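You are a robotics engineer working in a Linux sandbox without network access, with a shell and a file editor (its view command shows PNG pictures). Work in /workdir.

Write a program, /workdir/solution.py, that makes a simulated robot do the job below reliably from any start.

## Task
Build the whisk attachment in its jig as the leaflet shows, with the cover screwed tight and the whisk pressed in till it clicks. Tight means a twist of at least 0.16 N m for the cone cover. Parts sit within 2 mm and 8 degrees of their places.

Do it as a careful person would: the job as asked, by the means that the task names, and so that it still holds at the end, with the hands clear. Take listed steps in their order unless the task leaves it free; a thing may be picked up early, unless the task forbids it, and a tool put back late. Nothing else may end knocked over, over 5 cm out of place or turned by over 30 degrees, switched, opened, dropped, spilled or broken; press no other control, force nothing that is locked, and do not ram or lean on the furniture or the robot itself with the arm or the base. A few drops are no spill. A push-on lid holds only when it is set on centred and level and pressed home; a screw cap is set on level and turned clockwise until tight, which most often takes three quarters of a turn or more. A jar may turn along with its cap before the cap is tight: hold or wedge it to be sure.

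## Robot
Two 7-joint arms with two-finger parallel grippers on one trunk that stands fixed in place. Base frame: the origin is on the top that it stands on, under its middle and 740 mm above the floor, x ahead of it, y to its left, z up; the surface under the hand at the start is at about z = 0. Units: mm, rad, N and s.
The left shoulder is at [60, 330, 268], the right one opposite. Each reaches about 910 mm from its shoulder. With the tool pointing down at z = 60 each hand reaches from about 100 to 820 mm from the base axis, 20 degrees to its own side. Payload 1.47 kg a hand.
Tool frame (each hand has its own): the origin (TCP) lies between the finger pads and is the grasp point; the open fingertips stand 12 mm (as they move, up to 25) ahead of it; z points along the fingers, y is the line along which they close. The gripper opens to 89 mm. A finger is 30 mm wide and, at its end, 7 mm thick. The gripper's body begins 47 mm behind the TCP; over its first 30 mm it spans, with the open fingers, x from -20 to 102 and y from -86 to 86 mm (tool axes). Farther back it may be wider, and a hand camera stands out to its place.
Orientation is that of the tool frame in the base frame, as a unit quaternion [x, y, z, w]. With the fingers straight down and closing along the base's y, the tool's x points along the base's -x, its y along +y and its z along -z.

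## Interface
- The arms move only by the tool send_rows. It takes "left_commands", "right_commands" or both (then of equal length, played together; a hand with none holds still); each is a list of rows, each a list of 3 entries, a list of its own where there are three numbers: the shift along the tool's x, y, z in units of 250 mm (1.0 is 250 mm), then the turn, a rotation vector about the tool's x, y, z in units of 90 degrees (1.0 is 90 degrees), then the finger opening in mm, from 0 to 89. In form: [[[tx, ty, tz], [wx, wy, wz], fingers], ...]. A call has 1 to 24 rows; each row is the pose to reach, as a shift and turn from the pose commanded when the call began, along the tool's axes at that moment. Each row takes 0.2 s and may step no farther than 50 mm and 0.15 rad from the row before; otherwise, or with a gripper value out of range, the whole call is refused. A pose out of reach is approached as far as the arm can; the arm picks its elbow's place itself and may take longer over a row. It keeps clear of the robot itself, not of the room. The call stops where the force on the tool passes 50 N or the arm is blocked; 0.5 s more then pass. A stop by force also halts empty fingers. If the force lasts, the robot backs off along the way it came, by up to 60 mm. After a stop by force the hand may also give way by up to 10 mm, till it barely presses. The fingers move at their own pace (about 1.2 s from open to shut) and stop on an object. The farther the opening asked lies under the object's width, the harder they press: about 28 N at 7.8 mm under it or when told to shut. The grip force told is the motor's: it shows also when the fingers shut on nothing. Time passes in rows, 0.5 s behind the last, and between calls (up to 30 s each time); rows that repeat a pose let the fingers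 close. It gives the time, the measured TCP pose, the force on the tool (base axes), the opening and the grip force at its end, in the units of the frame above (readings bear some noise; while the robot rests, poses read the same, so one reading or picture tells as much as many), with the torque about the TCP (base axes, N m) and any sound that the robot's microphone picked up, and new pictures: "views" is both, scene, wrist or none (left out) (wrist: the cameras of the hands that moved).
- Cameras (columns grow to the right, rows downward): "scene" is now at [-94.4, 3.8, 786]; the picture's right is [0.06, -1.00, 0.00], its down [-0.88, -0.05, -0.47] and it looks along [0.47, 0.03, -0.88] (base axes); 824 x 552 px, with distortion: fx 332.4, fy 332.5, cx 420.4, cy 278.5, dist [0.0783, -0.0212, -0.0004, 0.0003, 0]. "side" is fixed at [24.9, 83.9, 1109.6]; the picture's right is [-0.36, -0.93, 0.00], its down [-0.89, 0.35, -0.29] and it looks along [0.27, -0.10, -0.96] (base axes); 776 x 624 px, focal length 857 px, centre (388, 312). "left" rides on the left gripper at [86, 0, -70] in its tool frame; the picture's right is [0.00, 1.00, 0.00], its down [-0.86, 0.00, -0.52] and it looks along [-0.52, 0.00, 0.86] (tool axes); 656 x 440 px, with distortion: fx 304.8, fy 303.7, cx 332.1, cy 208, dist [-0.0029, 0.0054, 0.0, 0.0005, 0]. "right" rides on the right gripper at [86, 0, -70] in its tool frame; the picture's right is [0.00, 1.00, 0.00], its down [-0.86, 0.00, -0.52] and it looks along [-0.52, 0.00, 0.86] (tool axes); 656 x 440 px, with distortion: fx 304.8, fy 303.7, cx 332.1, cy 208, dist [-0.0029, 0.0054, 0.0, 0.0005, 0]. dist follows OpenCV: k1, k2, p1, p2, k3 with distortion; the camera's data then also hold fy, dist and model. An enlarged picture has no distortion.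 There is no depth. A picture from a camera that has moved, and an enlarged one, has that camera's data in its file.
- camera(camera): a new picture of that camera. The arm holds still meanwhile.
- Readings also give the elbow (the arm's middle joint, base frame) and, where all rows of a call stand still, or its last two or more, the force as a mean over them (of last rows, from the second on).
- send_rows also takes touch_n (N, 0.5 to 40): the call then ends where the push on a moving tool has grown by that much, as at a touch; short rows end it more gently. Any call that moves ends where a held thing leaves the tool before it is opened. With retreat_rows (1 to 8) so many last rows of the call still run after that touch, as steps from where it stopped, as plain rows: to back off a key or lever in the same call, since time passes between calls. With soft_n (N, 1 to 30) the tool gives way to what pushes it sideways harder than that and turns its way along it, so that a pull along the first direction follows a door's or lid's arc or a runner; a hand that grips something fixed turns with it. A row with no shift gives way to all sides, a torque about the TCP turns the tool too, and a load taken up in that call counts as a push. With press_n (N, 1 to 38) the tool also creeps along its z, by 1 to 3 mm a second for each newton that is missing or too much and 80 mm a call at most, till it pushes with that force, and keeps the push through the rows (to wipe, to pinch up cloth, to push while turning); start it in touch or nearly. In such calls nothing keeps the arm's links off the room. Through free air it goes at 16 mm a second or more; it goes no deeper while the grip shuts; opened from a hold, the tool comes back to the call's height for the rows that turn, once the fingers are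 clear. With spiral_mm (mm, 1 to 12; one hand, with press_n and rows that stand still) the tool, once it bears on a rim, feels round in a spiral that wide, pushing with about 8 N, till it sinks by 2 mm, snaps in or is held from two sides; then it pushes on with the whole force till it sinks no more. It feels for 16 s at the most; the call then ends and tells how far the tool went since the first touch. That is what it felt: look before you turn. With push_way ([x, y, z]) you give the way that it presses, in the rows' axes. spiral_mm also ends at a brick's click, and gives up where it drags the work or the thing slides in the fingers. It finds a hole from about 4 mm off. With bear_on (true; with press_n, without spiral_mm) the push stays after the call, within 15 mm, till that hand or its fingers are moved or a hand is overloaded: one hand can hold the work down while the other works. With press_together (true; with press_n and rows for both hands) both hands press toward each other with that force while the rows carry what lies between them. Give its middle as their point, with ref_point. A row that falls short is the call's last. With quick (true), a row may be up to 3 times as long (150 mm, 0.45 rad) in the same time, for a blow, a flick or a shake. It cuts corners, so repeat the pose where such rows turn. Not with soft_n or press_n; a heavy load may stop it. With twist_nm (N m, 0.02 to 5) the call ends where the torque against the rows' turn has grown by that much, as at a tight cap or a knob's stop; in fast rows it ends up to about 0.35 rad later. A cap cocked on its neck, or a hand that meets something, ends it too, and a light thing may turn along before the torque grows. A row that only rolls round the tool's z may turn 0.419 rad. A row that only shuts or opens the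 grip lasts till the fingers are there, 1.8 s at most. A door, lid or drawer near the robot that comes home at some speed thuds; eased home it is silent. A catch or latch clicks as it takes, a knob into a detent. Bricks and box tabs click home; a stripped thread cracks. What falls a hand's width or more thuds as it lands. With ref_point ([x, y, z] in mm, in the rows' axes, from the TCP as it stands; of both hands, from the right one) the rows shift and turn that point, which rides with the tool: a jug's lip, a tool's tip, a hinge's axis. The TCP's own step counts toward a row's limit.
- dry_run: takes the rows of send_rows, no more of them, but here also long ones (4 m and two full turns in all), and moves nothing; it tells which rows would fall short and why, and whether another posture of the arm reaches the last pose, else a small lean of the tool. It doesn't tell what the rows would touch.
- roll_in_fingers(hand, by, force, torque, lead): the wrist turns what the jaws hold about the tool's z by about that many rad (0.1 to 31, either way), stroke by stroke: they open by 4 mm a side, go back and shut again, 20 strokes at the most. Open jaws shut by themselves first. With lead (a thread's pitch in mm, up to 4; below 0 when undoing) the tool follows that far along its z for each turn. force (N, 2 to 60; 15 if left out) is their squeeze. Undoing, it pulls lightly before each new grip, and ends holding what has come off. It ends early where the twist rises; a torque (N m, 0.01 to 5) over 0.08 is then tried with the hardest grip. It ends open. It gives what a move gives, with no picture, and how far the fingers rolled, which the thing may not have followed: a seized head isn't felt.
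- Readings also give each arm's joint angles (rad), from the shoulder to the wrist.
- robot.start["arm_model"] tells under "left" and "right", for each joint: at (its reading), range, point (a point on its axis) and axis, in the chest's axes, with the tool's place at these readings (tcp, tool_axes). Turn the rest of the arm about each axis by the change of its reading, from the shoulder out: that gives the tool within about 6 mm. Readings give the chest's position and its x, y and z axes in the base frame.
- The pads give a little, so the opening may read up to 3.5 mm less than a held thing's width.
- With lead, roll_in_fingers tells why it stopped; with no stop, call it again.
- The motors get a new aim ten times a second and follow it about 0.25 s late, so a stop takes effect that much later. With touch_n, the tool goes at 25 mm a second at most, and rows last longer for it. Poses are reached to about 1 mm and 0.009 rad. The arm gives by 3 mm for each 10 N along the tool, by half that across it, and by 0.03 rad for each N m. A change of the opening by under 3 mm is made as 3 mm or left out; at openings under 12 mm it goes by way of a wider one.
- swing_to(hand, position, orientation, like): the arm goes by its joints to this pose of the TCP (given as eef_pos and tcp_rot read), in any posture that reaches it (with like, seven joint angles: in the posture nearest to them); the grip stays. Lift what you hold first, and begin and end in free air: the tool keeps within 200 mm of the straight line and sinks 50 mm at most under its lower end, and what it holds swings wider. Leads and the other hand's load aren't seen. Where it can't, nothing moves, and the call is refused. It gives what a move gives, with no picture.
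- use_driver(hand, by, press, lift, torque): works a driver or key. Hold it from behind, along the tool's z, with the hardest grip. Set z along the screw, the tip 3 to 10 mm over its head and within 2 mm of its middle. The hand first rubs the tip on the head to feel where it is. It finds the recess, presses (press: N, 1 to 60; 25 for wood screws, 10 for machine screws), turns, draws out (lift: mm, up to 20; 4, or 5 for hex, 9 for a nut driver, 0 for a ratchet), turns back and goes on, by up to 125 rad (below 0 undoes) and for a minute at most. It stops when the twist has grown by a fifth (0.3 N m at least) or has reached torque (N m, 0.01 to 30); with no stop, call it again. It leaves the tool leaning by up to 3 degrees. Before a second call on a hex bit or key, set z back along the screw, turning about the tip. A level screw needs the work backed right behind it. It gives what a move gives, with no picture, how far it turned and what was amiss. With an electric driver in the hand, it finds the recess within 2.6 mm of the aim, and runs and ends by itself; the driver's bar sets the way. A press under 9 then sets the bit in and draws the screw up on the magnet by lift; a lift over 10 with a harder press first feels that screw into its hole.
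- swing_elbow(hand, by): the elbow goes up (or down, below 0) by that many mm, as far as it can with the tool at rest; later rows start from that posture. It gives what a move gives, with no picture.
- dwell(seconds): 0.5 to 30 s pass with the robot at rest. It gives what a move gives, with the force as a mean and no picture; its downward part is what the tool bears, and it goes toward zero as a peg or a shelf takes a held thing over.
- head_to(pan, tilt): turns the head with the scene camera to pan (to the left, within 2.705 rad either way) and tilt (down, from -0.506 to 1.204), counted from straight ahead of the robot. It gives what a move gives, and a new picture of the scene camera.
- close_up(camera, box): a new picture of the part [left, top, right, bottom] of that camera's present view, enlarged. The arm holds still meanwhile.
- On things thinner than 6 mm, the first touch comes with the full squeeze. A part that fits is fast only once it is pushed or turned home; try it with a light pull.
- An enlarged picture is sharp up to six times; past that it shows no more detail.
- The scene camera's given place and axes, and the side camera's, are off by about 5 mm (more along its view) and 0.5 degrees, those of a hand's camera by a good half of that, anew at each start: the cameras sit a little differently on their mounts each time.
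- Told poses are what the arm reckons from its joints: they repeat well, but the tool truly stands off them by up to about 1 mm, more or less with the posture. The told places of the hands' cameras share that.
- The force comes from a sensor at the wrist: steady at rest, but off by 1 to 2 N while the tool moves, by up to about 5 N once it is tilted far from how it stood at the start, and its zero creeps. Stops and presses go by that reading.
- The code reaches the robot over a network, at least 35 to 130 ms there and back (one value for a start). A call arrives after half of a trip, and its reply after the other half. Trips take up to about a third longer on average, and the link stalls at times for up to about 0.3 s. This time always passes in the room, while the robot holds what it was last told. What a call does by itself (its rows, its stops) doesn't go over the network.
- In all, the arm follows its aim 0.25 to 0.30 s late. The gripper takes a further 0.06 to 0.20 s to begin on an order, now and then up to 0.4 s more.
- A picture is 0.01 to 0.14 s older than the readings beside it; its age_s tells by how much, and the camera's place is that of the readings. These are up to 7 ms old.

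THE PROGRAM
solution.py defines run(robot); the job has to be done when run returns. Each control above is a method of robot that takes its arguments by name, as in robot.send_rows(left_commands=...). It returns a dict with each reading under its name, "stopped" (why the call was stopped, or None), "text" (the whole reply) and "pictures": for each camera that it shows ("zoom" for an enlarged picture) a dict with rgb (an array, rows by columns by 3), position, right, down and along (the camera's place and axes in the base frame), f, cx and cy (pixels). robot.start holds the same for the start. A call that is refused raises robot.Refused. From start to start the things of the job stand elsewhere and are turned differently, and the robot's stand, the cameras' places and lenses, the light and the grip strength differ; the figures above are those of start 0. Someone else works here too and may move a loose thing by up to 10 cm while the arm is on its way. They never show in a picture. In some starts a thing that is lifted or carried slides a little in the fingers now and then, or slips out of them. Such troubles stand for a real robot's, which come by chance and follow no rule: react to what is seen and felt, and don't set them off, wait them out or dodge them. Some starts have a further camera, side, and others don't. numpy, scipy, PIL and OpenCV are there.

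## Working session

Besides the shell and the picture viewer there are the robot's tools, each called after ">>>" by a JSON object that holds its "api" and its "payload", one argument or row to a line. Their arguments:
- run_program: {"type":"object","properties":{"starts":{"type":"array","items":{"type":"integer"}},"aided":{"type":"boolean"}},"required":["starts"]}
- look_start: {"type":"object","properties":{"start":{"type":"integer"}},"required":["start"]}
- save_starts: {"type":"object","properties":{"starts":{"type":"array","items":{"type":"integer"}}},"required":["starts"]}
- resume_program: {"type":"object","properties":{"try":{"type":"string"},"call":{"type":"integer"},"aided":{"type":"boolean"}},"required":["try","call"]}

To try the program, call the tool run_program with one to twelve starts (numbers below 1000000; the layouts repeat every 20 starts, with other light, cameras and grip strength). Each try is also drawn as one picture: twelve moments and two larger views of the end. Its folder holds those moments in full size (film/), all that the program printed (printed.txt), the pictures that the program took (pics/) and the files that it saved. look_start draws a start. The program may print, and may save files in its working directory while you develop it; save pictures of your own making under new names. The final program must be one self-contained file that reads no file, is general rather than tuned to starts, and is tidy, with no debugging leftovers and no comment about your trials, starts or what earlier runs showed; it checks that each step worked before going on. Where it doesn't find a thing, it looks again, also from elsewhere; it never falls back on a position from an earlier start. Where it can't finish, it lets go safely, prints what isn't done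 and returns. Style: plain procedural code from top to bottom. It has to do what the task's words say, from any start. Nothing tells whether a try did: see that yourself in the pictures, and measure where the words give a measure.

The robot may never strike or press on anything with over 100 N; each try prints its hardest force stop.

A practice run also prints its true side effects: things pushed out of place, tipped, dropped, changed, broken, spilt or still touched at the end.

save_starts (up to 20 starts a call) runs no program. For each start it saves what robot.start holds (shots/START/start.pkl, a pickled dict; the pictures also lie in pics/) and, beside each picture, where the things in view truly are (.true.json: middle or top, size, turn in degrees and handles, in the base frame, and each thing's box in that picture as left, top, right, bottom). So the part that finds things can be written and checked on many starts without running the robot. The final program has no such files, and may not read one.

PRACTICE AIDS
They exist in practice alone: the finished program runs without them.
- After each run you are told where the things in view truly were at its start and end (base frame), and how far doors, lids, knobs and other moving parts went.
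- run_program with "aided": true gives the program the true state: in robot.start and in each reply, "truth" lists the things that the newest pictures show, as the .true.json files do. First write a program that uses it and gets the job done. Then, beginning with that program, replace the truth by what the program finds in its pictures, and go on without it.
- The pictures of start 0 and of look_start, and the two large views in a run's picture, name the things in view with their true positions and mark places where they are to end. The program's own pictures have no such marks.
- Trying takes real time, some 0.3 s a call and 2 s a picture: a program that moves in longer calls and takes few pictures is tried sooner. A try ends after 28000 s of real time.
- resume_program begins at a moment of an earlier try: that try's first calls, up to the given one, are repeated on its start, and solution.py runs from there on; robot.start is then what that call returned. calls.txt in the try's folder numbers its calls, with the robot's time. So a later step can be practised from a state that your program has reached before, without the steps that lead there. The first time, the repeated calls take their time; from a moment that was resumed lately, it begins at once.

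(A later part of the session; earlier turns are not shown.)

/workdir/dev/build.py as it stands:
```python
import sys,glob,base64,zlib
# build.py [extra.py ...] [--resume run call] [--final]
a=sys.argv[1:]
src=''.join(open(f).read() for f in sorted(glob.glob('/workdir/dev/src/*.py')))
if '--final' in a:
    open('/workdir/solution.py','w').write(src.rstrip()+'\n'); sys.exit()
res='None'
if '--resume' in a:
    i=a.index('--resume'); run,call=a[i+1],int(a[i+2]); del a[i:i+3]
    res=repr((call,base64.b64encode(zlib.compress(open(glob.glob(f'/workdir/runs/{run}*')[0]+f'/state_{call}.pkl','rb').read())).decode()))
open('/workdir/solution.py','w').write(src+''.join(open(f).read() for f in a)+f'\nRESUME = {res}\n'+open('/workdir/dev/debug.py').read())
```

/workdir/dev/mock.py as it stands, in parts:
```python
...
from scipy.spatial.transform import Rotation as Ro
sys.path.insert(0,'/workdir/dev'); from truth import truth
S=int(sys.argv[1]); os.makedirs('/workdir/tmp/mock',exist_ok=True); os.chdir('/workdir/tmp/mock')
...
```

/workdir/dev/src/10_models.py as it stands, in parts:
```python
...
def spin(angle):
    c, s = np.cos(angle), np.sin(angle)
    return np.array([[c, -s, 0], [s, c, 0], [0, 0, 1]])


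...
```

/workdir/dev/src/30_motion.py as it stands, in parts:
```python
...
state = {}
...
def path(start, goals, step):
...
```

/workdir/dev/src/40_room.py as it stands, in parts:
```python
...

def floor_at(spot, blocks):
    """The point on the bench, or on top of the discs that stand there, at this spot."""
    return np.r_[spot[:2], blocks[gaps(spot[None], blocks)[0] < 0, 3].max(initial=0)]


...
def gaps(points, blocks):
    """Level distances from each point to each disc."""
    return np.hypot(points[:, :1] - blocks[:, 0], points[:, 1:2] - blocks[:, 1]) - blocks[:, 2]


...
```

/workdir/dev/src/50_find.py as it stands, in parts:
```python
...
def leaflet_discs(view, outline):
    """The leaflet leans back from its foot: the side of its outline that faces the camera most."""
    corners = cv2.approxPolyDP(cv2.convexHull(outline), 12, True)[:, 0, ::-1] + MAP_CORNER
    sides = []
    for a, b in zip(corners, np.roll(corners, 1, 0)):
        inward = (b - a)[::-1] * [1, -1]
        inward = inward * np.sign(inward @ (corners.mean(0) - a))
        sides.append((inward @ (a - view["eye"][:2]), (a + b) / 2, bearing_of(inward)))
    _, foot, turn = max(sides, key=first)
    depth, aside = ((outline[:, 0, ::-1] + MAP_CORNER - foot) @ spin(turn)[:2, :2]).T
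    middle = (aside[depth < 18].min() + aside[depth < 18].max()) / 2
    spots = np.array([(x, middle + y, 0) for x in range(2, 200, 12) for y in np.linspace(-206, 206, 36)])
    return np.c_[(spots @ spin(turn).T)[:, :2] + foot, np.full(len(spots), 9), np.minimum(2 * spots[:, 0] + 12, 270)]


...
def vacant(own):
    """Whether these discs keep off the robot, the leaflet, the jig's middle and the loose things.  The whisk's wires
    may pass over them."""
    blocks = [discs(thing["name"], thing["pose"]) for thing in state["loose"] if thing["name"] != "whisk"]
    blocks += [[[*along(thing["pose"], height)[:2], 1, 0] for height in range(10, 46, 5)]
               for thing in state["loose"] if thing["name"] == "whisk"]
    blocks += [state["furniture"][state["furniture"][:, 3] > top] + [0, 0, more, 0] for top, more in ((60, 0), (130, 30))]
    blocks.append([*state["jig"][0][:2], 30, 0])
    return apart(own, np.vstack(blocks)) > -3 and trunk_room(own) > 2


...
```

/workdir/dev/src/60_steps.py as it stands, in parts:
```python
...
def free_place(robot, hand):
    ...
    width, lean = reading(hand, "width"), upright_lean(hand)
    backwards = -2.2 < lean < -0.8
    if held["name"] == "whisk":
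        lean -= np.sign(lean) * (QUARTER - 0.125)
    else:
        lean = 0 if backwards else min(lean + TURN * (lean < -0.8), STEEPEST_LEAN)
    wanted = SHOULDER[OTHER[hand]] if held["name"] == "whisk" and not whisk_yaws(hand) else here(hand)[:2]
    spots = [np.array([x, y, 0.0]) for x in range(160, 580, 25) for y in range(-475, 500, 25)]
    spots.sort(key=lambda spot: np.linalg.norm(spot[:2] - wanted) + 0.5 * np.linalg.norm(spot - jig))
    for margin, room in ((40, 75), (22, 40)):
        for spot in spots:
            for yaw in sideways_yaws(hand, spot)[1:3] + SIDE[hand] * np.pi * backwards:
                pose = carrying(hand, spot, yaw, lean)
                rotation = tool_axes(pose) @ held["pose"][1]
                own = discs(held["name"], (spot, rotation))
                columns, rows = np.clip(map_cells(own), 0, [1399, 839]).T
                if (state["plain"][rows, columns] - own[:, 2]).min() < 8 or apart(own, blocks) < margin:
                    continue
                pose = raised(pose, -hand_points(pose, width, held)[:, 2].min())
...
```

View /workdir/tmp/m.jpg

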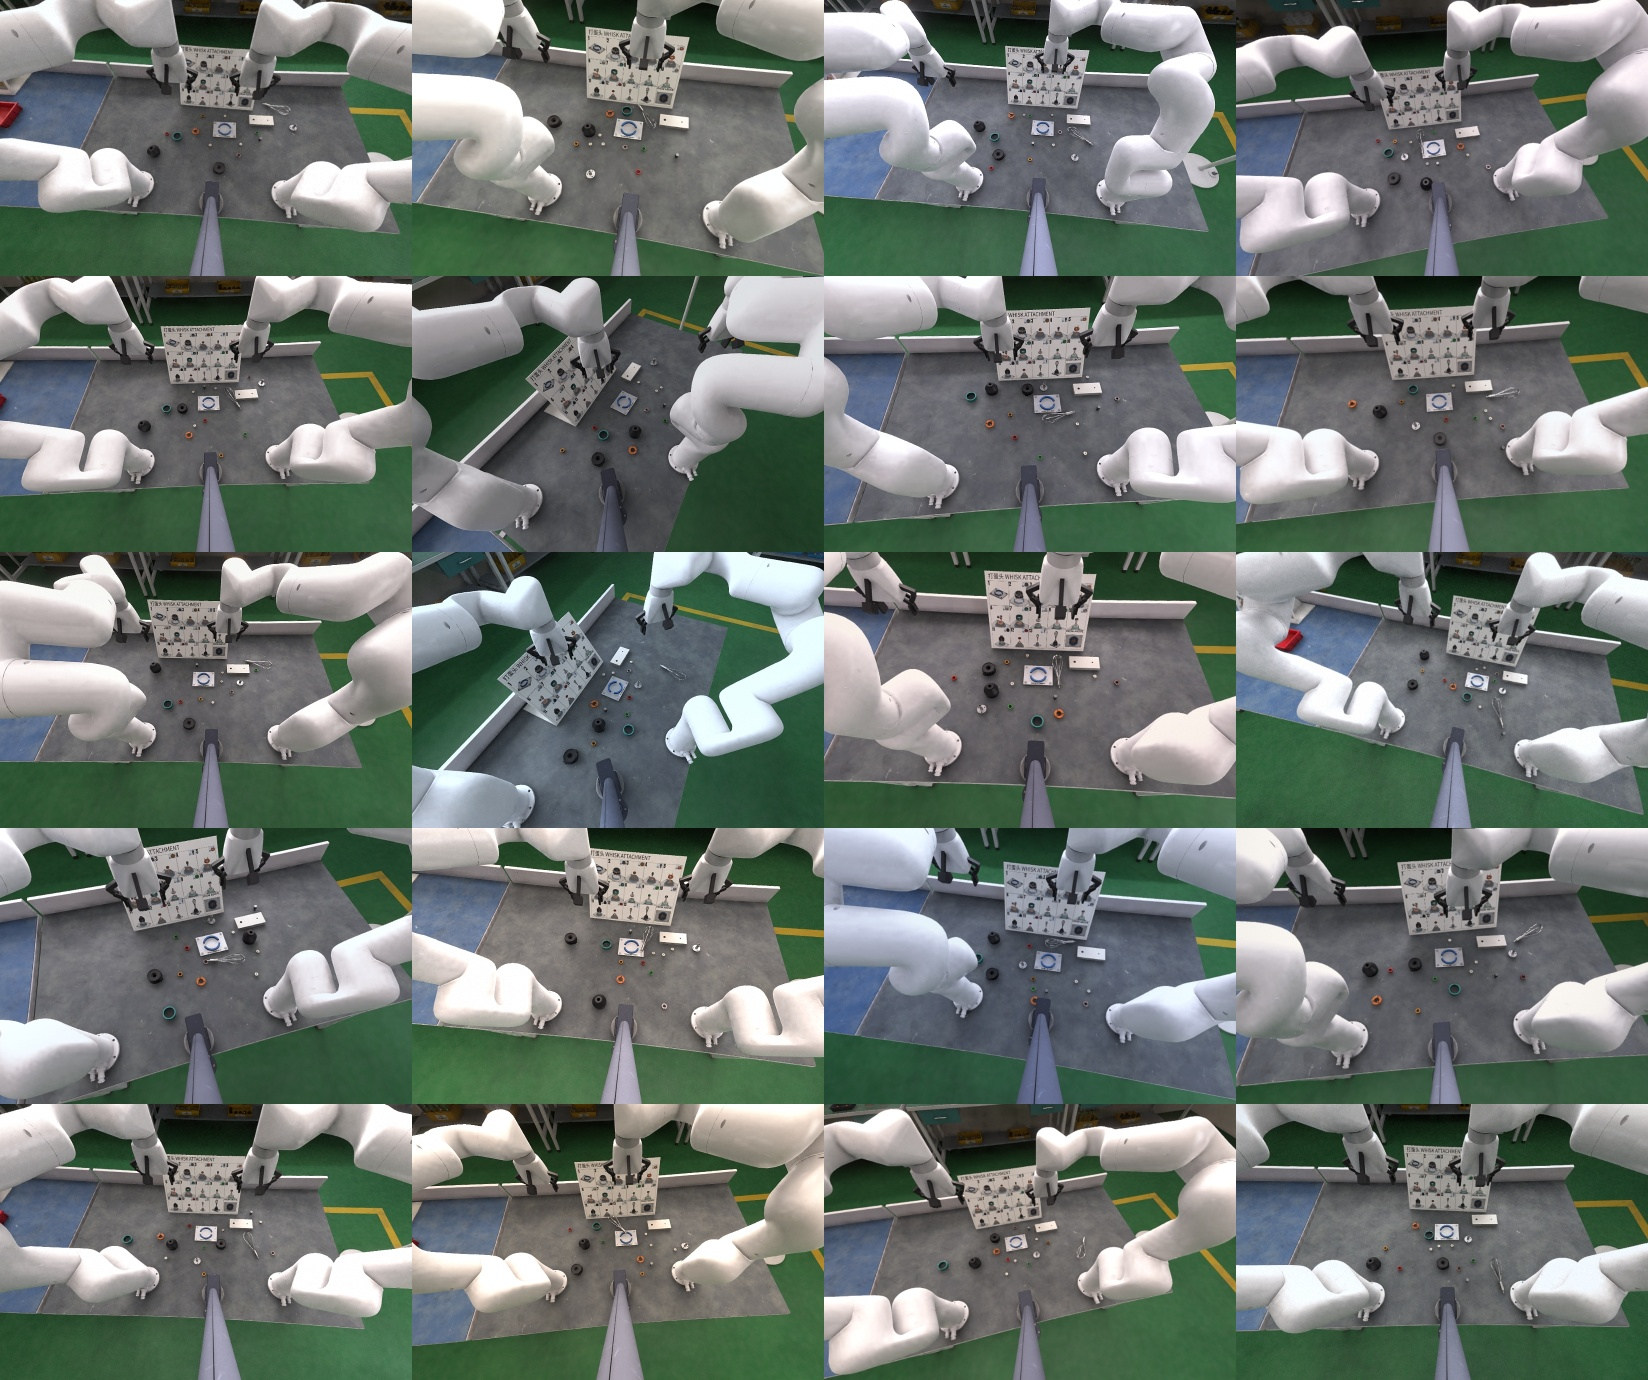

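```bash
cd /workdir && export OMP_NUM_THREADS=1 && cat > tmp/e.py <<'E'
import sys; sys.path.insert(0,'/workdir/dev'); from ed import *
ed('50_find.py','''    blocks += [state["furniture"][state["furniture"][:, 3] > top] + [0, 0, more, 0] for top, more in ((60, 0), (130, 30))]
    blocks.append([*state["jig"][0][:2], 30, 0])
''','''    blocks += [tall_furniture(), [*state["jig"][0][:2], 30, 0]]
''','''    """The leaflet leans back from its foot: the side of its outline that faces the camera most."""
''','''    """The leaflet leans back from its foot, the side of its outline that faces the camera most, to the bench's wall."""
''','''    spots = np.array([(x, middle + y, 0) for x in range(2, 200, 12) for y in np.linspace(-206, 206, 36)])
    return np.c_[(spots @ spin(turn).T)[:, :2] + foot, np.full(len(spots), 9), np.minimum(2 * spots[:, 0] + 12, 270)]
''','''    blocks = np.array([(x, middle + y, 9, min(2 * x + 12, 270))
                       for x in range(2, 200, 12) for y in np.linspace(-206, 206, 36)]
                      + [(300, middle + y, 120, 100) for y in range(-780, 781, 60)])
    return np.c_[blocks[:, :2] @ spin(turn)[:2, :2].T + foot, blocks[:, 2:]]
''','''keep off the robot, the leaflet, the jig's middle and the loose things.  The whisk's wires
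    may pass over them."""''','''keep off the robot, the leaflet, the wall, the jig's middle and the loose things.
    The whisk's wires may pass over them."""''')
ed('40_room.py','''def floor_at(''','''def tall_furniture():
    return state["furniture"][state["furniture"][:, 3] > 60]


def floor_at(''')
ed('60_steps.py','''    spots.sort(key=lambda spot: np.linalg.norm(spot[:2] - wanted) + 0.5 * np.linalg.norm(spot - jig))
''','''    spots.sort(key=lambda spot: np.linalg.norm(spot[:2] - wanted) + 0.5 * np.linalg.norm(spot - jig)
               - 2 * gaps(spot[None], tall_furniture()).min(initial=170))
''')
E
python tmp/e.py && (python dev/t_scene.py 21 22 26 30 31 34 35 38 39 40 > tmp/a.txt & python dev/t_scene.py 45 57 23 24 27 28 29 32 33 36; wait; cat tmp/a.txt) && python dev/build.py --final && (python dev/mock.py 17 | tail & python dev/mock.py 9 | tail; wait; python dev/mock.py 5|tail); python dev/build.py
```

```text
23 13 s bad [] miss [] furn 769
24 14 s bad [] miss [] furn 769
27 13 s bad [] miss [] furn 769
28 17 s bad [('carrier', [252.0, 403.0, -0.0], 0)] miss [] furn 769
29 16 s bad [] miss [] furn 769
32 17 s bad [] miss [] furn 769
33 15 s bad [] miss [] furn 769
36 12 s bad [] miss [] furn 769
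45 15 s bad [] miss [] furn 769
57 14 s bad [('bearing', [378.0, -27.0, 11.0], 90)] miss [] furn 769
21 14 s bad [] miss [] furn 769
22 14 s bad [] miss [] furn 769
26 19 s bad [] miss [] furn 769
30 14 s bad [] miss [] furn 769
31 14 s bad [] miss [] furn 769
34 22 s bad [] miss ['carrier', 'planet'] furn 769
35 13 s bad [] miss [] furn 769
38 13 s bad [] miss [] furn 769
39 13 s bad [] miss [] furn 769
40 11 s bad [] miss [] furn 769
    put cup left [334.92, 350.49, 39.75, 1.73, -0.4]
    bush right [69.52, -116.6, 29.78, -0.36, 0.0] (4.6, 20) gap 38.4 room 19
    planet right [224.35, -187.36, 30.66, -0.54, 0.0] (5.5, 14) gap 49.1 room 23
    planet right [189.06, -312.59, 32.57, -3.01, -0.4] (5.5, 14) gap 20.1 room 31
    put planet right [335.15, -374.4, 32.6, -1.82, -0.4]
    spindle right [206.27, -369.92, 48.99, -2.78, -0.4] (22, 12) gap 99.0 room 41
    put spindle right [335.21, -399.4, 49.04, -1.91, -0.4]
    bearing right [377.48, -7.2, 29.87, -1.57, -0.3] (4, 22) gap 21.0 room 218
    put bearing right [329.24, -416.45, 23.1, -1.91, 1.2]
Done: the cover is tight and the whisk has clicked in.
    ring gear right [178.35, -144.95, 31.38, -0.88, 0.0] (8, 46.7) gap 42.4 room 25
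Done: the cover is tight and the whisk has clicked in.
    carrier right [144.6, -129.52, 27.48, -0.71, 0.0] (3.2, 36.7) gap 37.9 room 23
Done: the cover is tight and the whisk has clicked in.
```

>>> {"api": "run_program", "payload": {
  "starts": [122,123,126,127,128,129,132,133,134,136,137,139]
}}

```text
start 122: the program ran to its end; ended at 2187 s after 726 calls; force stops 0; side effects: none; picture: runs/032_start122/film.png
truly, at the start (base frame, mm): gearbox cup middle [198.0, 217.0, 12.0], turned -90.0 degrees; wide bush middle [186.0, 54.0, 4.0], turned 87.0 degrees; sun pinion middle [272.0, 46.0, 15.0], turned -145.0 degrees; planet carrier middle [451.0, 190.0, 11.0], turned 77.0 degrees; planet gear middle [460.0, 117.0, 5.0], turned -28.0 degrees; planet gear middle [473.0, -49.0, 5.0], turned -128.0 degrees; planet gear middle [279.0, -63.0, 5.0], turned 38.0 degrees; ring gear middle [296.0, 257.0, 9.0], turned -164.0 degrees; output spindle middle [217.0, -174.0, 20.0], turned 88.0 degrees; spacer middle [459.0, 81.0, 4.0], turned 24.0 degrees; spindle bearing middle [362.0, -98.0, 4.0], turned 165.0 degrees; cone cover middle [355.0, 354.0, 26.0], turned 147.0 degrees; splash seal middle [125.0, 242.0, 4.0], turned 154.0 degrees; balloon whisk middle [339.0, -205.0, 15.0], turned 165.0 degrees; leaflet middle [632.0, 13.0, 133.0], turned -90.0 degrees; whisk holder middle [450.0, -200.0, 8.0], turned -90.0 degrees
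truly, at the end (base frame, mm): gearbox cup middle [380.0, 0.0, 20.0], turned -91.0 degrees; wide bush middle [380.0, 0.0, 28.0], turned 92.0 degrees; sun pinion middle [380.0, 0.0, 32.0], turned -152.0 degrees; planet carrier middle [333.0, 386.0, 18.0], turned 46.0 degrees; planet gear middle [460.0, 117.0, 5.0], turned -28.0 degrees; planet gear middle [473.0, -49.0, 5.0], turned -128.0 degrees; planet gear middle [279.0, -63.0, 5.0], turned 38.0 degrees; ring gear middle [296.0, 257.0, 9.0], turned -164.0 degrees; output spindle middle [217.0, -174.0, 20.0], turned 88.0 degrees; spacer middle [459.0, 81.0, 4.0], turned 24.0 degrees; spindle bearing middle [362.0, -98.0, 4.0], turned 165.0 degrees; cone cover middle [359.0, 351.0, 26.0], turned 148.0 degrees; splash seal middle [125.0, 242.0, 4.0], turned 154.0 degrees; balloon whisk middle [226.0, 48.0, 15.0], turned -112.0 degrees; whisk holder middle [450.0, -200.0, 8.0], turned -90.0 degrees
Looking again: the carrier slipped out of the fingers
Looking again: the carrier is nowhere to be seen
Looking again: the carrier is nowhere to be seen
Looking again: the carrier is nowhere to be seen
Looking again: the carrier is nowhere to be seen
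Looking again: the carrier is nowhere to be seen
Not done: fit the carrier, fit the planet, fit the planet, fit the planet, fit the ring gear, fit the spindle, fit the spacer, fit the bearing, fit the cover, fit the seal, fit the whisk, screw the cover tight, click the whisk in

start 123: the program ran to its end; ended at 601 s after 329 calls; force stops 0; side effects: none; picture: runs/032_start123/film.png
truly, at the start (base frame, mm): gearbox cup middle [149.0, 206.0, 12.0], turned 130.0 degrees; wide bush middle [355.0, 203.0, 4.0], turned -149.0 degrees; sun pinion middle [187.0, -11.0, 15.0], turned 89.0 degrees; planet carrier middle [271.0, -147.0, 11.0], turned -33.0 degrees; planet gear middle [199.0, 41.0, 5.0], turned -129.0 degrees; planet gear middle [336.0, 118.0, 5.0], turned 177.0 degrees; planet gear middle [215.0, -174.0, 5.0], turned -29.0 degrees; ring gear middle [289.0, 234.0, 9.0], turned 97.0 degrees; output spindle middle [255.0, 154.0, 20.0], turned 115.0 degrees; spacer middle [380.0, -15.0, 4.0], turned -27.0 degrees; spindle bearing middle [137.0, -262.0, 4.0], turned 167.0 degrees; cone cover middle [97.0, 53.0, 26.0], turned -169.0 degrees; splash seal middle [375.0, 295.0, 4.0], turned -77.0 degrees; balloon whisk middle [322.0, 59.0, 21.0], turned -180.0 degrees; leaflet middle [533.0, 25.0, 133.0], turned -91.0 degrees; whisk holder middle [350.0, -200.0, 8.0], turned -90.0 degrees
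truly, at the end (base frame, mm): gearbox cup middle [280.0, 0.0, 20.0], turned 89.0 degrees; wide bush middle [281.0, 0.0, 28.0], turned -147.0 degrees; sun pinion middle [280.0, 0.0, 32.0], turned 91.0 degrees; planet carrier middle [281.0, 0.0, 40.0], turned -41.0 degrees; planet gear middle [289.0, 10.0, 42.0], turned -139.0 degrees; planet gear middle [268.0, 3.0, 42.0], turned -139.0 degrees; planet gear middle [285.0, -13.0, 42.0], turned -30.0 degrees; ring gear middle [281.0, 0.0, 38.0], turned 95.0 degrees; output spindle middle [281.0, 0.0, 67.0], turned 79.0 degrees; spacer middle [281.0, 0.0, 59.0], turned -6.0 degrees; spindle bearing middle [281.0, 0.0, 67.0], turned 47.0 degrees; cone cover middle [280.0, 0.0, 50.0], turned 29.0 degrees; splash seal middle [281.0, 0.0, 80.0], turned -71.0 degrees; balloon whisk middle [281.0, 0.0, 154.0], turned -36.0 degrees; whisk holder middle [350.0, -200.0, 8.0], turned -90.0 degrees
Done: the cover is tight and the whisk has clicked in.

start 126: the program ran to its end; ended at 572 s after 316 calls; force stops 0; side effects: none; picture: runs/032_start126/film.png
truly, at the start (base frame, mm): gearbox cup middle [463.0, -12.0, 12.0], turned -10.0 degrees; wide bush middle [330.0, 74.0, 4.0], turned -147.0 degrees; sun pinion middle [335.0, -328.0, 15.0], turned -140.0 degrees; planet carrier middle [290.0, 163.0, 11.0], turned 115.0 degrees; planet gear middle [266.0, -223.0, 5.0], turned -23.0 degrees; planet gear middle [133.0, -233.0, 5.0], turned -29.0 degrees; planet gear middle [522.0, -315.0, 5.0], turned -168.0 degrees; ring gear middle [433.0, 254.0, 9.0], turned -4.0 degrees; output spindle middle [471.0, -92.0, 20.0], turned -23.0 degrees; spacer middle [127.0, -47.0, 4.0], turned -160.0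 degrees; spindle bearing middle [388.0, -431.0, 4.0], turned -160.0 degrees; cone cover middle [472.0, 161.0, 26.0], turned 19.0 degrees; splash seal middle [219.0, 54.0, 4.0], turned -59.0 degrees; balloon whisk middle [308.0, -146.0, 15.0], turned -162.0 degrees; whisk holder middle [450.0, -300.0, 8.0], turned -90.0 degrees; leaflet middle [624.0, -80.0, 133.0], turned -90.0 degrees
truly, at the end (base frame, mm): gearbox cup middle [380.0, -100.0, 20.0], turned -91.0 degrees; wide bush middle [380.0, -100.0, 28.0], turned -152.0 degrees; sun pinion middle [380.0, -100.0, 32.0], turned -143.0 degrees; planet carrier middle [380.0, -100.0, 40.0], turned 118.0 degrees; planet gear middle [381.0, -87.0, 42.0], turned -34.0 degrees; planet gear middle [369.0, -107.0, 42.0], turned 88.0 degrees; planet gear middle [391.0, -107.0, 42.0], turned 53.0 degrees; ring gear middle [380.0, -101.0, 38.0], turned -3.0 degrees; output spindle middle [380.0, -100.0, 67.0], turned -1.0 degrees; spacer middle [381.0, -100.0, 59.0], turned -115.0 degrees; spindle bearing middle [380.0, -101.0, 67.0], turned -173.0 degrees; cone cover middle [380.0, -100.0, 50.0], turned 37.0 degrees; splash seal middle [381.0, -100.0, 80.0], turned -65.0 degrees; balloon whisk middle [380.0, -100.0, 154.0], turned -146.0 degrees; whisk holder middle [450.0, -300.0, 8.0], turned -90.0 degrees
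Done: the cover is tight and the whisk has clicked in.

start 127: the program ran to its end; ended at 434 s after 185 calls; force stops 0; side effects: none; picture: runs/032_start127/film.png
truly, at the start (base frame, mm): gearbox cup middle [144.0, 9.0, 12.0], turned -132.0 degrees; wide bush middle [345.0, 181.0, 4.0], turned 10.0 degrees; sun pinion middle [81.0, -252.0, 15.0], turned -54.0 degrees; planet carrier middle [352.0, 411.0, 11.0], turned 175.0 degrees; planet gear middle [223.0, -229.0, 5.0], turned 69.0 degrees; planet gear middle [264.0, -214.0, 5.0], turned -78.0 degrees; planet gear middle [416.0, -77.0, 5.0], turned -66.0 degrees; ring gear middle [407.0, 124.0, 9.0], turned -4.0 degrees; output spindle middle [214.0, 114.0, 20.0], turned 85.0 degrees; spacer middle [233.0, -161.0, 4.0], turned -36.0 degrees; spindle bearing middle [181.0, -277.0, 4.0], turned -35.0 degrees; cone cover middle [297.0, 278.0, 26.0], turned 100.0 degrees; splash seal middle [235.0, -25.0, 4.0], turned -90.0 degrees; balloon whisk middle [343.0, -308.0, 15.0], turned 20.0 degrees; leaflet middle [574.0, 20.0, 133.0], turned -90.0 degrees; whisk holder middle [400.0, -200.0, 8.0], turned -90.0 degrees
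truly, at the end (base frame, mm): gearbox cup middle [330.0, 0.0, 20.0], turned -90.0 degrees; wide bush middle [331.0, 0.0, 28.0], turned 10.0 degrees; sun pinion middle [81.0, -252.0, 15.0], turned -54.0 degrees; planet carrier middle [352.0, 411.0, 11.0], turned 175.0 degrees; planet gear middle [223.0, -229.0, 5.0], turned 69.0 degrees; planet gear middle [264.0, -214.0, 5.0], turned -78.0 degrees; planet gear middle [416.0, -77.0, 5.0], turned -66.0 degrees; ring gear middle [407.0, 124.0, 9.0], turned -4.0 degrees; output spindle middle [214.0, 114.0, 20.0], turned 85.0 degrees; spacer middle [233.0, -161.0, 4.0], turned -36.0 degrees; spindle bearing middle [181.0, -277.0, 4.0], turned -35.0 degrees; cone cover middle [297.0, 278.0, 26.0], turned 100.0 degrees; splash seal middle [209.0, -50.0, 4.0], turned -94.0 degrees; balloon whisk middle [343.0, -308.0, 15.0], turned 20.0 degrees; whisk holder middle [400.0, -200.0, 8.0], turned -90.0 degrees
Looking again: the arm didn't get to its place
Looking again: no hand reaches the sun pinion
Looking again: no hand reaches the sun pinion
Looking again: no hand reaches the sun pinion
Looking again: no hand reaches the sun pinion
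Looking again: the sun pinion isn't where it was seen
Not done: fit the sun pinion, fit the carrier, fit the planet, fit the planet, fit the planet, fit the ring gear, fit the spindle, fit the spacer, fit the bearing, fit the cover, fit the seal, fit the whisk, screw the cover tight, click the whisk in

start 128: the program ran to its end; ended at 549 s after 314 calls; force stops 0; side effects: none; picture: runs/032_start128/film.png
truly, at the start (base frame, mm): gearbox cup middle [119.0, 112.0, 12.0], turned 118.0 degrees; wide bush middle [255.0, 61.0, 4.0], turned 73.0 degrees; sun pinion middle [468.0, 93.0, 15.0], turned -116.0 degrees; planet carrier middle [252.0, 401.0, 11.0], turned 81.0 degrees; planet gear middle [365.0, -53.0, 5.0], turned 168.0 degrees; planet gear middle [425.0, -59.0, 5.0], turned 98.0 degrees; planet gear middle [235.0, -5.0, 5.0], turned 91.0 degrees; ring gear middle [219.0, 231.0, 9.0], turned 88.0 degrees; output spindle middle [359.0, -157.0, 20.0], turned 48.0 degrees; spacer middle [448.0, -256.0, 4.0], turned -22.0 degrees; spindle bearing middle [302.0, -108.0, 4.0], turned 28.0 degrees; cone cover middle [448.0, 335.0, 26.0], turned 33.0 degrees; splash seal middle [237.0, 168.0, 4.0], turned 34.0 degrees; balloon whisk middle [490.0, -271.0, 16.0], turned 71.0 degrees; whisk holder middle [450.0, -150.0, 8.0], turned -90.0 degrees; leaflet middle [625.0, 123.0, 133.0], turned -90.0 degrees
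truly, at the end (base frame, mm): gearbox cup middle [380.0, 50.0, 20.0], turned -91.0 degrees; wide bush middle [380.0, 50.0, 28.0], turned 74.0 degrees; sun pinion middle [380.0, 50.0, 32.0], turned -127.0 degrees; planet carrier middle [381.0, 50.0, 40.0], turned 74.0 degrees; planet gear middle [390.0, 59.0, 42.0], turned -176.0 degrees; planet gear middle [368.0, 53.0, 42.0], turned 133.0 degrees; planet gear middle [384.0, 37.0, 42.0], turned 94.0 degrees; ring gear middle [380.0, 50.0, 38.0], turned 41.0 degrees; output spindle middle [381.0, 50.0, 67.0], turned 73.0 degrees; spacer middle [381.0, 50.0, 59.0], turned -9.0 degrees; spindle bearing middle [380.0, 50.0, 67.0], turned 29.0 degrees; cone cover middle [380.0, 50.0, 50.0], turned 40.0 degrees; splash seal middle [381.0, 50.0, 80.0], turned 43.0 degrees; balloon whisk middle [381.0, 50.0, 154.0], turned -43.0 degrees
Looking again: the spindle slipped out of the fingers
Done: the cover is tight and the whisk has clicked in.

start 129: the program ran to its end; ended at 545 s after 299 calls; force stops 0; side effects: none; picture: runs/032_start129/film.png
truly, at the start (base frame, mm): gearbox cup middle [155.0, 119.0, 12.0], turned -63.0 degrees; wide bush middle [174.0, 20.0, 4.0], turned -74.0 degrees; sun pinion middle [303.0, -72.0, 15.0], turned -90.0 degrees; planet carrier middle [358.0, -32.0, 11.0], turned -136.0 degrees; planet gear middle [542.0, -292.0, 5.0], turned 134.0 degrees; planet gear middle [504.0, -175.0, 5.0], turned 159.0 degrees; planet gear middle [510.0, -124.0, 5.0], turned -125.0 degrees; ring gear middle [178.0, -139.0, 9.0], turned 148.0 degrees; output spindle middle [385.0, -269.0, 20.0], turned -55.0 degrees; spacer middle [253.0, -159.0, 4.0], turned -21.0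 degrees; spindle bearing middle [490.0, -259.0, 4.0], turned 12.0 degrees; cone cover middle [242.0, -24.0, 26.0], turned 12.0 degrees; splash seal middle [334.0, -202.0, 4.0], turned 31.0 degrees; balloon whisk middle [400.0, -467.0, 16.0], turned 25.0 degrees; leaflet middle [523.0, 69.0, 133.0], turned -46.0 degrees; whisk holder middle [601.0, -247.0, 8.0], turned -45.0 degrees
truly, at the end (base frame, mm): gearbox cup middle [410.0, -155.0, 20.0], turned -46.0 degrees; wide bush middle [410.0, -156.0, 28.0], turned -72.0 degrees; sun pinion middle [410.0, -155.0, 32.0], turned -95.0 degrees; planet carrier middle [410.0, -155.0, 40.0], turned -136.0 degrees; planet gear middle [419.0, -165.0, 42.0], turned 96.0 degrees; planet gear middle [397.0, -159.0, 42.0], turned 149.0 degrees; planet gear middle [414.0, -142.0, 42.0], turned -118.0 degrees; ring gear middle [410.0, -155.0, 38.0], turned 140.0 degrees; output spindle middle [410.0, -155.0, 67.0], turned -17.0 degrees; spacer middle [411.0, -155.0, 59.0], turned -24.0 degrees; spindle bearing middle [411.0, -155.0, 67.0], turned 5.0 degrees; cone cover middle [410.0, -155.0, 50.0], turned 23.0 degrees; splash seal middle [410.0, -155.0, 80.0], turned 83.0 degrees; balloon whisk middle [410.0, -155.0, 154.0], turned -89.0 degrees
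Looking again: the planet isn't where it was seen
Done: the cover is tight and the whisk has clicked in.

start 132: the program ran to its end; ended at 599 s after 337 calls; force stops 0; side effects: none; picture: runs/032_start132/film.png
truly, at the start (base frame, mm): gearbox cup middle [290.0, 112.0, 12.0], turned -129.0 degrees; wide bush middle [273.0, 13.0, 4.0], turned -151.0 degrees; sun pinion middle [510.0, -397.0, 15.0], turned -166.0 degrees; planet carrier middle [221.0, -61.0, 11.0], turned 153.0 degrees; planet gear middle [411.0, -258.0, 5.0], turned -155.0 degrees; planet gear middle [191.0, -284.0, 5.0], turned 169.0 degrees; planet gear middle [289.0, -328.0, 5.0], turned 124.0 degrees; ring gear middle [127.0, 82.0, 9.0], turned 70.0 degrees; output spindle middle [501.0, -182.0, 20.0], turned 6.0 degrees; spacer middle [457.0, -6.0, 4.0], turned 16.0 degrees; spindle bearing middle [301.0, -102.0, 4.0], turned -113.0 degrees; cone cover middle [363.0, -317.0, 26.0], turned -172.0 degrees; splash seal middle [387.0, -41.0, 4.0], turned 16.0 degrees; balloon whisk middle [282.0, -184.0, 17.0], turned 153.0 degrees; whisk holder middle [450.0, -350.0, 8.0], turned -90.0 degrees; leaflet middle [633.0, -43.0, 133.0], turned -90.0 degrees
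truly, at the end (base frame, mm): gearbox cup middle [380.0, -149.0, 20.0], turned -91.0 degrees; wide bush middle [380.0, -149.0, 28.0], turned -144.0 degrees; sun pinion middle [381.0, -149.0, 32.0], turned -169.0 degrees; planet carrier middle [380.0, -149.0, 40.0], turned 152.0 degrees; planet gear middle [394.0, -149.0, 42.0], turned -149.0 degrees; planet gear middle [374.0, -161.0, 42.0], turned -60.0 degrees; planet gear middle [373.0, -138.0, 42.0], turned 172.0 degrees; ring gear middle [380.0, -150.0, 38.0], turned 109.0 degrees; output spindle middle [379.0, -150.0, 67.0], turned 31.0 degrees; spacer middle [379.0, -150.0, 59.0], turned 22.0 degrees; spindle bearing middle [380.0, -150.0, 67.0], turned -150.0 degrees; cone cover middle [380.0, -149.0, 50.0], turned -158.0 degrees; splash seal middle [380.0, -149.0, 80.0], turned 23.0 degrees; balloon whisk middle [379.0, -150.0, 154.0], turned -63.0 degrees; whisk holder middle [450.0, -350.0, 8.0], turned -90.0 degrees
Done: the cover is tight and the whisk has clicked in.

start 133: the program ran to its end; ended at 595 s after 348 calls; force stops 0; side effects: none; picture: runs/032_start133/film.png
truly, at the start (base frame, mm): gearbox cup middle [395.0, 300.0, 12.0], turned 58.0 degrees; wide bush middle [295.0, 42.0, 4.0], turned 50.0 degrees; sun pinion middle [463.0, 12.0, 15.0], turned 41.0 degrees; planet carrier middle [207.0, 35.0, 11.0], turned 21.0 degrees; planet gear middle [388.0, -198.0, 5.0], turned 63.0 degrees; planet gear middle [353.0, -155.0, 5.0], turned -52.0 degrees; planet gear middle [357.0, -108.0, 5.0], turned 162.0 degrees; ring gear middle [378.0, 121.0, 9.0], turned 162.0 degrees; output spindle middle [406.0, -312.0, 20.0], turned -122.0 degrees; spacer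 middle [254.0, -100.0, 4.0], turned 109.0 degrees; spindle bearing middle [107.0, -160.0, 4.0], turned -180.0 degrees; cone cover middle [95.0, 112.0, 26.0], turned 152.0 degrees; splash seal middle [301.0, -61.0, 4.0], turned -13.0 degrees; balloon whisk middle [424.0, -68.0, 20.0], turned 165.0 degrees; whisk holder middle [450.0, -200.0, 8.0], turned -90.0 degrees; leaflet middle [630.0, 18.0, 133.0], turned -91.0 degrees
truly, at the end (base frame, mm): gearbox cup middle [380.0, 0.0, 20.0], turned 89.0 degrees; wide bush middle [380.0, 0.0, 28.0], turned 58.0 degrees; sun pinion middle [380.0, -1.0, 32.0], turned 35.0 degrees; planet carrier middle [380.0, -1.0, 40.0], turned 18.0 degrees; planet gear middle [371.0, -10.0, 42.0], turned -144.0 degrees; planet gear middle [392.0, -4.0, 42.0], turned -88.0 degrees; planet gear middle [376.0, 12.0, 42.0], turned -173.0 degrees; ring gear middle [380.0, 0.0, 38.0], turned 172.0 degrees; output spindle middle [380.0, -1.0, 67.0], turned -101.0 degrees; spacer middle [380.0, -1.0, 59.0], turned 102.0 degrees; spindle bearing middle [380.0, -1.0, 67.0], turned -109.0 degrees; cone cover middle [380.0, 0.0, 50.0], turned -165.0 degrees; splash seal middle [379.0, -1.0, 80.0], turned -38.0 degrees; balloon whisk middle [380.0, -1.0, 154.0], turned -45.0 degrees; whisk holder middle [450.0, -200.0, 8.0], turned -90.0 degrees
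Looking again: the planet isn't where it was seen
Done: the cover is tight and the whisk has clicked in.

start 134: the program ran to its end; ended at 599 s after 304 calls; force stops 0; side effects: none; picture: runs/032_start134/film.png
truly, at the start (base frame, mm): gearbox cup middle [176.0, 250.0, 12.0], turned 146.0 degrees; wide bush middle [181.0, 58.0, 4.0], turned 45.0 degrees; sun pinion middle [128.0, -9.0, 15.0], turned -111.0 degrees; planet carrier middle [81.0, 36.0, 11.0], turned -174.0 degrees; planet gear middle [389.0, 21.0, 5.0], turned -18.0 degrees; planet gear middle [159.0, -194.0, 5.0], turned -16.0 degrees; planet gear middle [196.0, -138.0, 5.0], turned -69.0 degrees; ring gear middle [244.0, 337.0, 9.0], turned 73.0 degrees; output spindle middle [243.0, 118.0, 20.0], turned 85.0 degrees; spacer middle [134.0, 51.0, 4.0], turned 23.0 degrees; spindle bearing middle [100.0, -183.0, 4.0], turned 157.0 degrees; cone cover middle [368.0, 287.0, 26.0], turned 89.0 degrees; splash seal middle [352.0, 104.0, 4.0], turned 125.0 degrees; balloon whisk middle [389.0, -48.0, 15.0], turned -2.0 degrees; leaflet middle [527.0, 32.0, 133.0], turned -91.0 degrees; whisk holder middle [350.0, -200.0, 8.0], turned -90.0 degrees
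truly, at the end (base frame, mm): gearbox cup middle [280.0, 0.0, 20.0], turned 90.0 degrees; wide bush middle [280.0, 0.0, 28.0], turned 37.0 degrees; sun pinion middle [280.0, 0.0, 32.0], turned 9.0 degrees; planet carrier middle [280.0, 0.0, 40.0], turned -129.0 degrees; planet gear middle [389.0, 21.0, 5.0], turned -18.0 degrees; planet gear middle [291.0, -8.0, 42.0], turned 41.0 degrees; planet gear middle [282.0, 13.0, 42.0], turned -81.0 degrees; ring gear middle [244.0, 337.0, 9.0], turned 73.0 degrees; output spindle middle [243.0, 118.0, 20.0], turned 85.0 degrees; spacer middle [134.0, 51.0, 4.0], turned 23.0 degrees; spindle bearing middle [100.0, -183.0, 4.0], turned 157.0 degrees; cone cover middle [368.0, 287.0, 26.0], turned 89.0 degrees; splash seal middle [352.0, 104.0, 4.0], turned 125.0 degrees; balloon whisk middle [389.0, -48.0, 15.0], turned -2.0 degrees; whisk holder middle [350.0, -200.0, 8.0], turned -90.0 degrees
Looking again: the carrier isn't where it was seen
Looking again: the planet isn't where it was seen
Looking again: the planet isn't where it was seen
Looking again: the planet isn't where it was seen
Looking again: the planet isn't where it was seen
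Looking again: the planet isn't where it was seen
Not done: fit the planet, fit the ring gear, fit the spindle, fit the spacer, fit the bearing, fit the cover, fit the seal, fit the whisk, screw the cover tight, click the whisk in

start 136: the program ran to its end; ended at 623 s after 335 calls; force stops 0; side effects: none; picture: runs/032_start136/film.png
truly, at the start (base frame, mm): gearbox cup middle [265.0, -36.0, 12.0], turned 15.0 degrees; wide bush middle [96.0, 48.0, 4.0], turned 72.0 degrees; sun pinion middle [474.0, -211.0, 15.0], turned 65.0 degrees; planet carrier middle [299.0, 303.0, 11.0], turned 46.0 degrees; planet gear middle [173.0, 252.0, 5.0], turned -61.0 degrees; planet gear middle [356.0, -45.0, 5.0], turned -104.0 degrees; planet gear middle [420.0, -265.0, 5.0], turned -93.0 degrees; ring gear middle [271.0, 474.0, 9.0], turned -54.0 degrees; output spindle middle [164.0, 87.0, 20.0], turned -17.0 degrees; spacer middle [242.0, 55.0, 4.0], turned -122.0 degrees; spindle bearing middle [227.0, -311.0, 4.0], turned 111.0 degrees; cone cover middle [250.0, 230.0, 26.0], turned 2.0 degrees; splash seal middle [379.0, 150.0, 4.0], turned -144.0 degrees; balloon whisk middle [267.0, -202.0, 16.0], turned -156.0 degrees; whisk holder middle [400.0, -150.0, 8.0], turned -90.0 degrees; leaflet middle [566.0, 77.0, 133.0], turned -90.0 degrees
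truly, at the end (base frame, mm): gearbox cup middle [330.0, 50.0, 20.0], turned -89.0 degrees; wide bush middle [330.0, 50.0, 28.0], turned -14.0 degrees; sun pinion middle [330.0, 50.0, 32.0], turned 70.0 degrees; planet carrier middle [330.0, 50.0, 40.0], turned 46.0 degrees; planet gear middle [320.0, 59.0, 42.0], turned -104.0 degrees; planet gear middle [342.0, 54.0, 42.0], turned -134.0 degrees; planet gear middle [326.0, 37.0, 42.0], turned -134.0 degrees; ring gear middle [329.0, 50.0, 38.0], turned -73.0 degrees; output spindle middle [329.0, 50.0, 67.0], turned 166.0 degrees; spacer middle [329.0, 50.0, 59.0], turned -126.0 degrees; spindle bearing middle [330.0, 50.0, 67.0], turned 84.0 degrees; cone cover middle [330.0, 50.0, 50.0], turned 14.0 degrees; splash seal middle [329.0, 50.0, 80.0], turned -135.0 degrees; balloon whisk middle [329.0, 50.0, 154.0], turned 92.0 degrees; whisk holder middle [400.0, -150.0, 8.0], turned -90.0 degrees
Looking again: the fingers met something on the way to the bush
Done: the cover is tight and the whisk has clicked in.

start 137: the program ran to its end; ended at 641 s after 357 calls; force stops 0; side effects: none; picture: runs/032_start137/film.png
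truly, at the start (base frame, mm): gearbox cup middle [117.0, 220.0, 12.0], turned 23.0 degrees; wide bush middle [68.0, -115.0, 4.0], turned -134.0 degrees; sun pinion middle [114.0, -167.0, 15.0], turned 31.0 degrees; planet carrier middle [148.0, -116.0, 11.0], turned 151.0 degrees; planet gear middle [296.0, -166.0, 5.0], turned -114.0 degrees; planet gear middle [188.0, -311.0, 5.0], turned 165.0 degrees; planet gear middle [223.0, -185.0, 5.0], turned 171.0 degrees; ring gear middle [367.0, 117.0, 9.0], turned 139.0 degrees; output spindle middle [205.0, -368.0, 20.0], turned -79.0 degrees; spacer middle [267.0, 84.0, 4.0], turned -75.0 degrees; spindle bearing middle [367.0, -7.0, 4.0], turned -140.0 degrees; cone cover middle [257.0, 185.0, 26.0], turned 74.0 degrees; splash seal middle [362.0, 273.0, 4.0], turned -91.0 degrees; balloon whisk middle [364.0, -8.0, 23.0], turned 123.0 degrees; leaflet middle [524.0, -30.0, 133.0], turned -90.0 degrees; whisk holder middle [350.0, -250.0, 8.0], turned -90.0 degrees
truly, at the end (base frame, mm): gearbox cup middle [280.0, -50.0, 20.0], turned 89.0 degrees; wide bush middle [280.0, -50.0, 28.0], turned -159.0 degrees; sun pinion middle [281.0, -51.0, 32.0], turned 27.0 degrees; planet carrier middle [280.0, -51.0, 40.0], turned 149.0 degrees; planet gear middle [294.0, -51.0, 42.0], turned -151.0 degrees; planet gear middle [274.0, -62.0, 42.0], turned -98.0 degrees; planet gear middle [274.0, -39.0, 42.0], turned 179.0 degrees; ring gear middle [280.0, -51.0, 38.0], turned 136.0 degrees; output spindle middle [280.0, -51.0, 67.0], turned 29.0 degrees; spacer middle [280.0, -51.0, 59.0], turned -86.0 degrees; spindle bearing middle [280.0, -51.0, 67.0], turned -139.0 degrees; cone cover middle [280.0, -50.0,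 50.0], turned 79.0 degrees; splash seal middle [280.0, -51.0, 80.0], turned -85.0 degrees; balloon whisk middle [280.0, -51.0, 154.0], turned 52.0 degrees; whisk holder middle [350.0, -250.0, 8.0], turned -90.0 degrees
Done: the cover is tight and the whisk has clicked in.

start 139: the program ran to its end; ended at 553 s after 324 calls; force stops 0; side effects: none; picture: runs/032_start139/film.png
truly, at the start (base frame, mm): gearbox cup middle [206.0, 20.0, 12.0], turned 58.0 degrees; wide bush middle [290.0, 299.0, 4.0], turned 14.0 degrees; sun pinion middle [123.0, -88.0, 15.0], turned 79.0 degrees; planet carrier middle [419.0, 163.0, 11.0], turned -106.0 degrees; planet gear middle [281.0, 78.0, 5.0], turned -92.0 degrees; planet gear middle [299.0, -26.0, 5.0], turned -31.0 degrees; planet gear middle [298.0, 39.0, 5.0], turned -43.0 degrees; ring gear middle [358.0, 89.0, 9.0], turned -105.0 degrees; output spindle middle [335.0, -107.0, 20.0], turned 77.0 degrees; spacer middle [220.0, -124.0, 4.0], turned 155.0 degrees; spindle bearing middle [182.0, -54.0, 4.0], turned -18.0 degrees; cone cover middle [206.0, 338.0, 26.0], turned -10.0 degrees; splash seal middle [186.0, 219.0, 4.0], turned 119.0 degrees; balloon whisk middle [148.0, -229.0, 16.0], turned -172.0 degrees; leaflet middle [615.0, -13.0, 133.0], turned -94.0 degrees; whisk holder middle [450.0, -200.0, 8.0], turned -90.0 degrees
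truly, at the end (base frame, mm): gearbox cup middle [380.0, 0.0, 20.0], turned 89.0 degrees; wide bush middle [380.0, 0.0, 28.0], turned 14.0 degrees; sun pinion middle [380.0, 0.0, 32.0], turned 27.0 degrees; planet carrier middle [380.0, 0.0, 40.0], turned -107.0 degrees; planet gear middle [370.0, -10.0, 42.0], turned -120.0 degrees; planet gear middle [377.0, 13.0, 42.0], turned -60.0 degrees; planet gear middle [393.0, -4.0, 42.0], turned -40.0 degrees; ring gear middle [380.0, 0.0, 38.0], turned -113.0 degrees; output spindle middle [380.0, 0.0, 67.0], turned 135.0 degrees; spacer middle [381.0, 0.0, 59.0], turned 164.0 degrees; spindle bearing middle [380.0, 0.0, 67.0], turned -23.0 degrees; cone cover middle [380.0, 0.0, 50.0], turned -102.0 degrees; splash seal middle [380.0, 0.0, 80.0], turned 76.0 degrees; balloon whisk middle [380.0, 0.0, 154.0], turned 48.0 degrees; whisk holder middle [450.0, -200.0, 8.0], turned -90.0 degrees
Done: the cover is tight and the whisk has clicked in.
```

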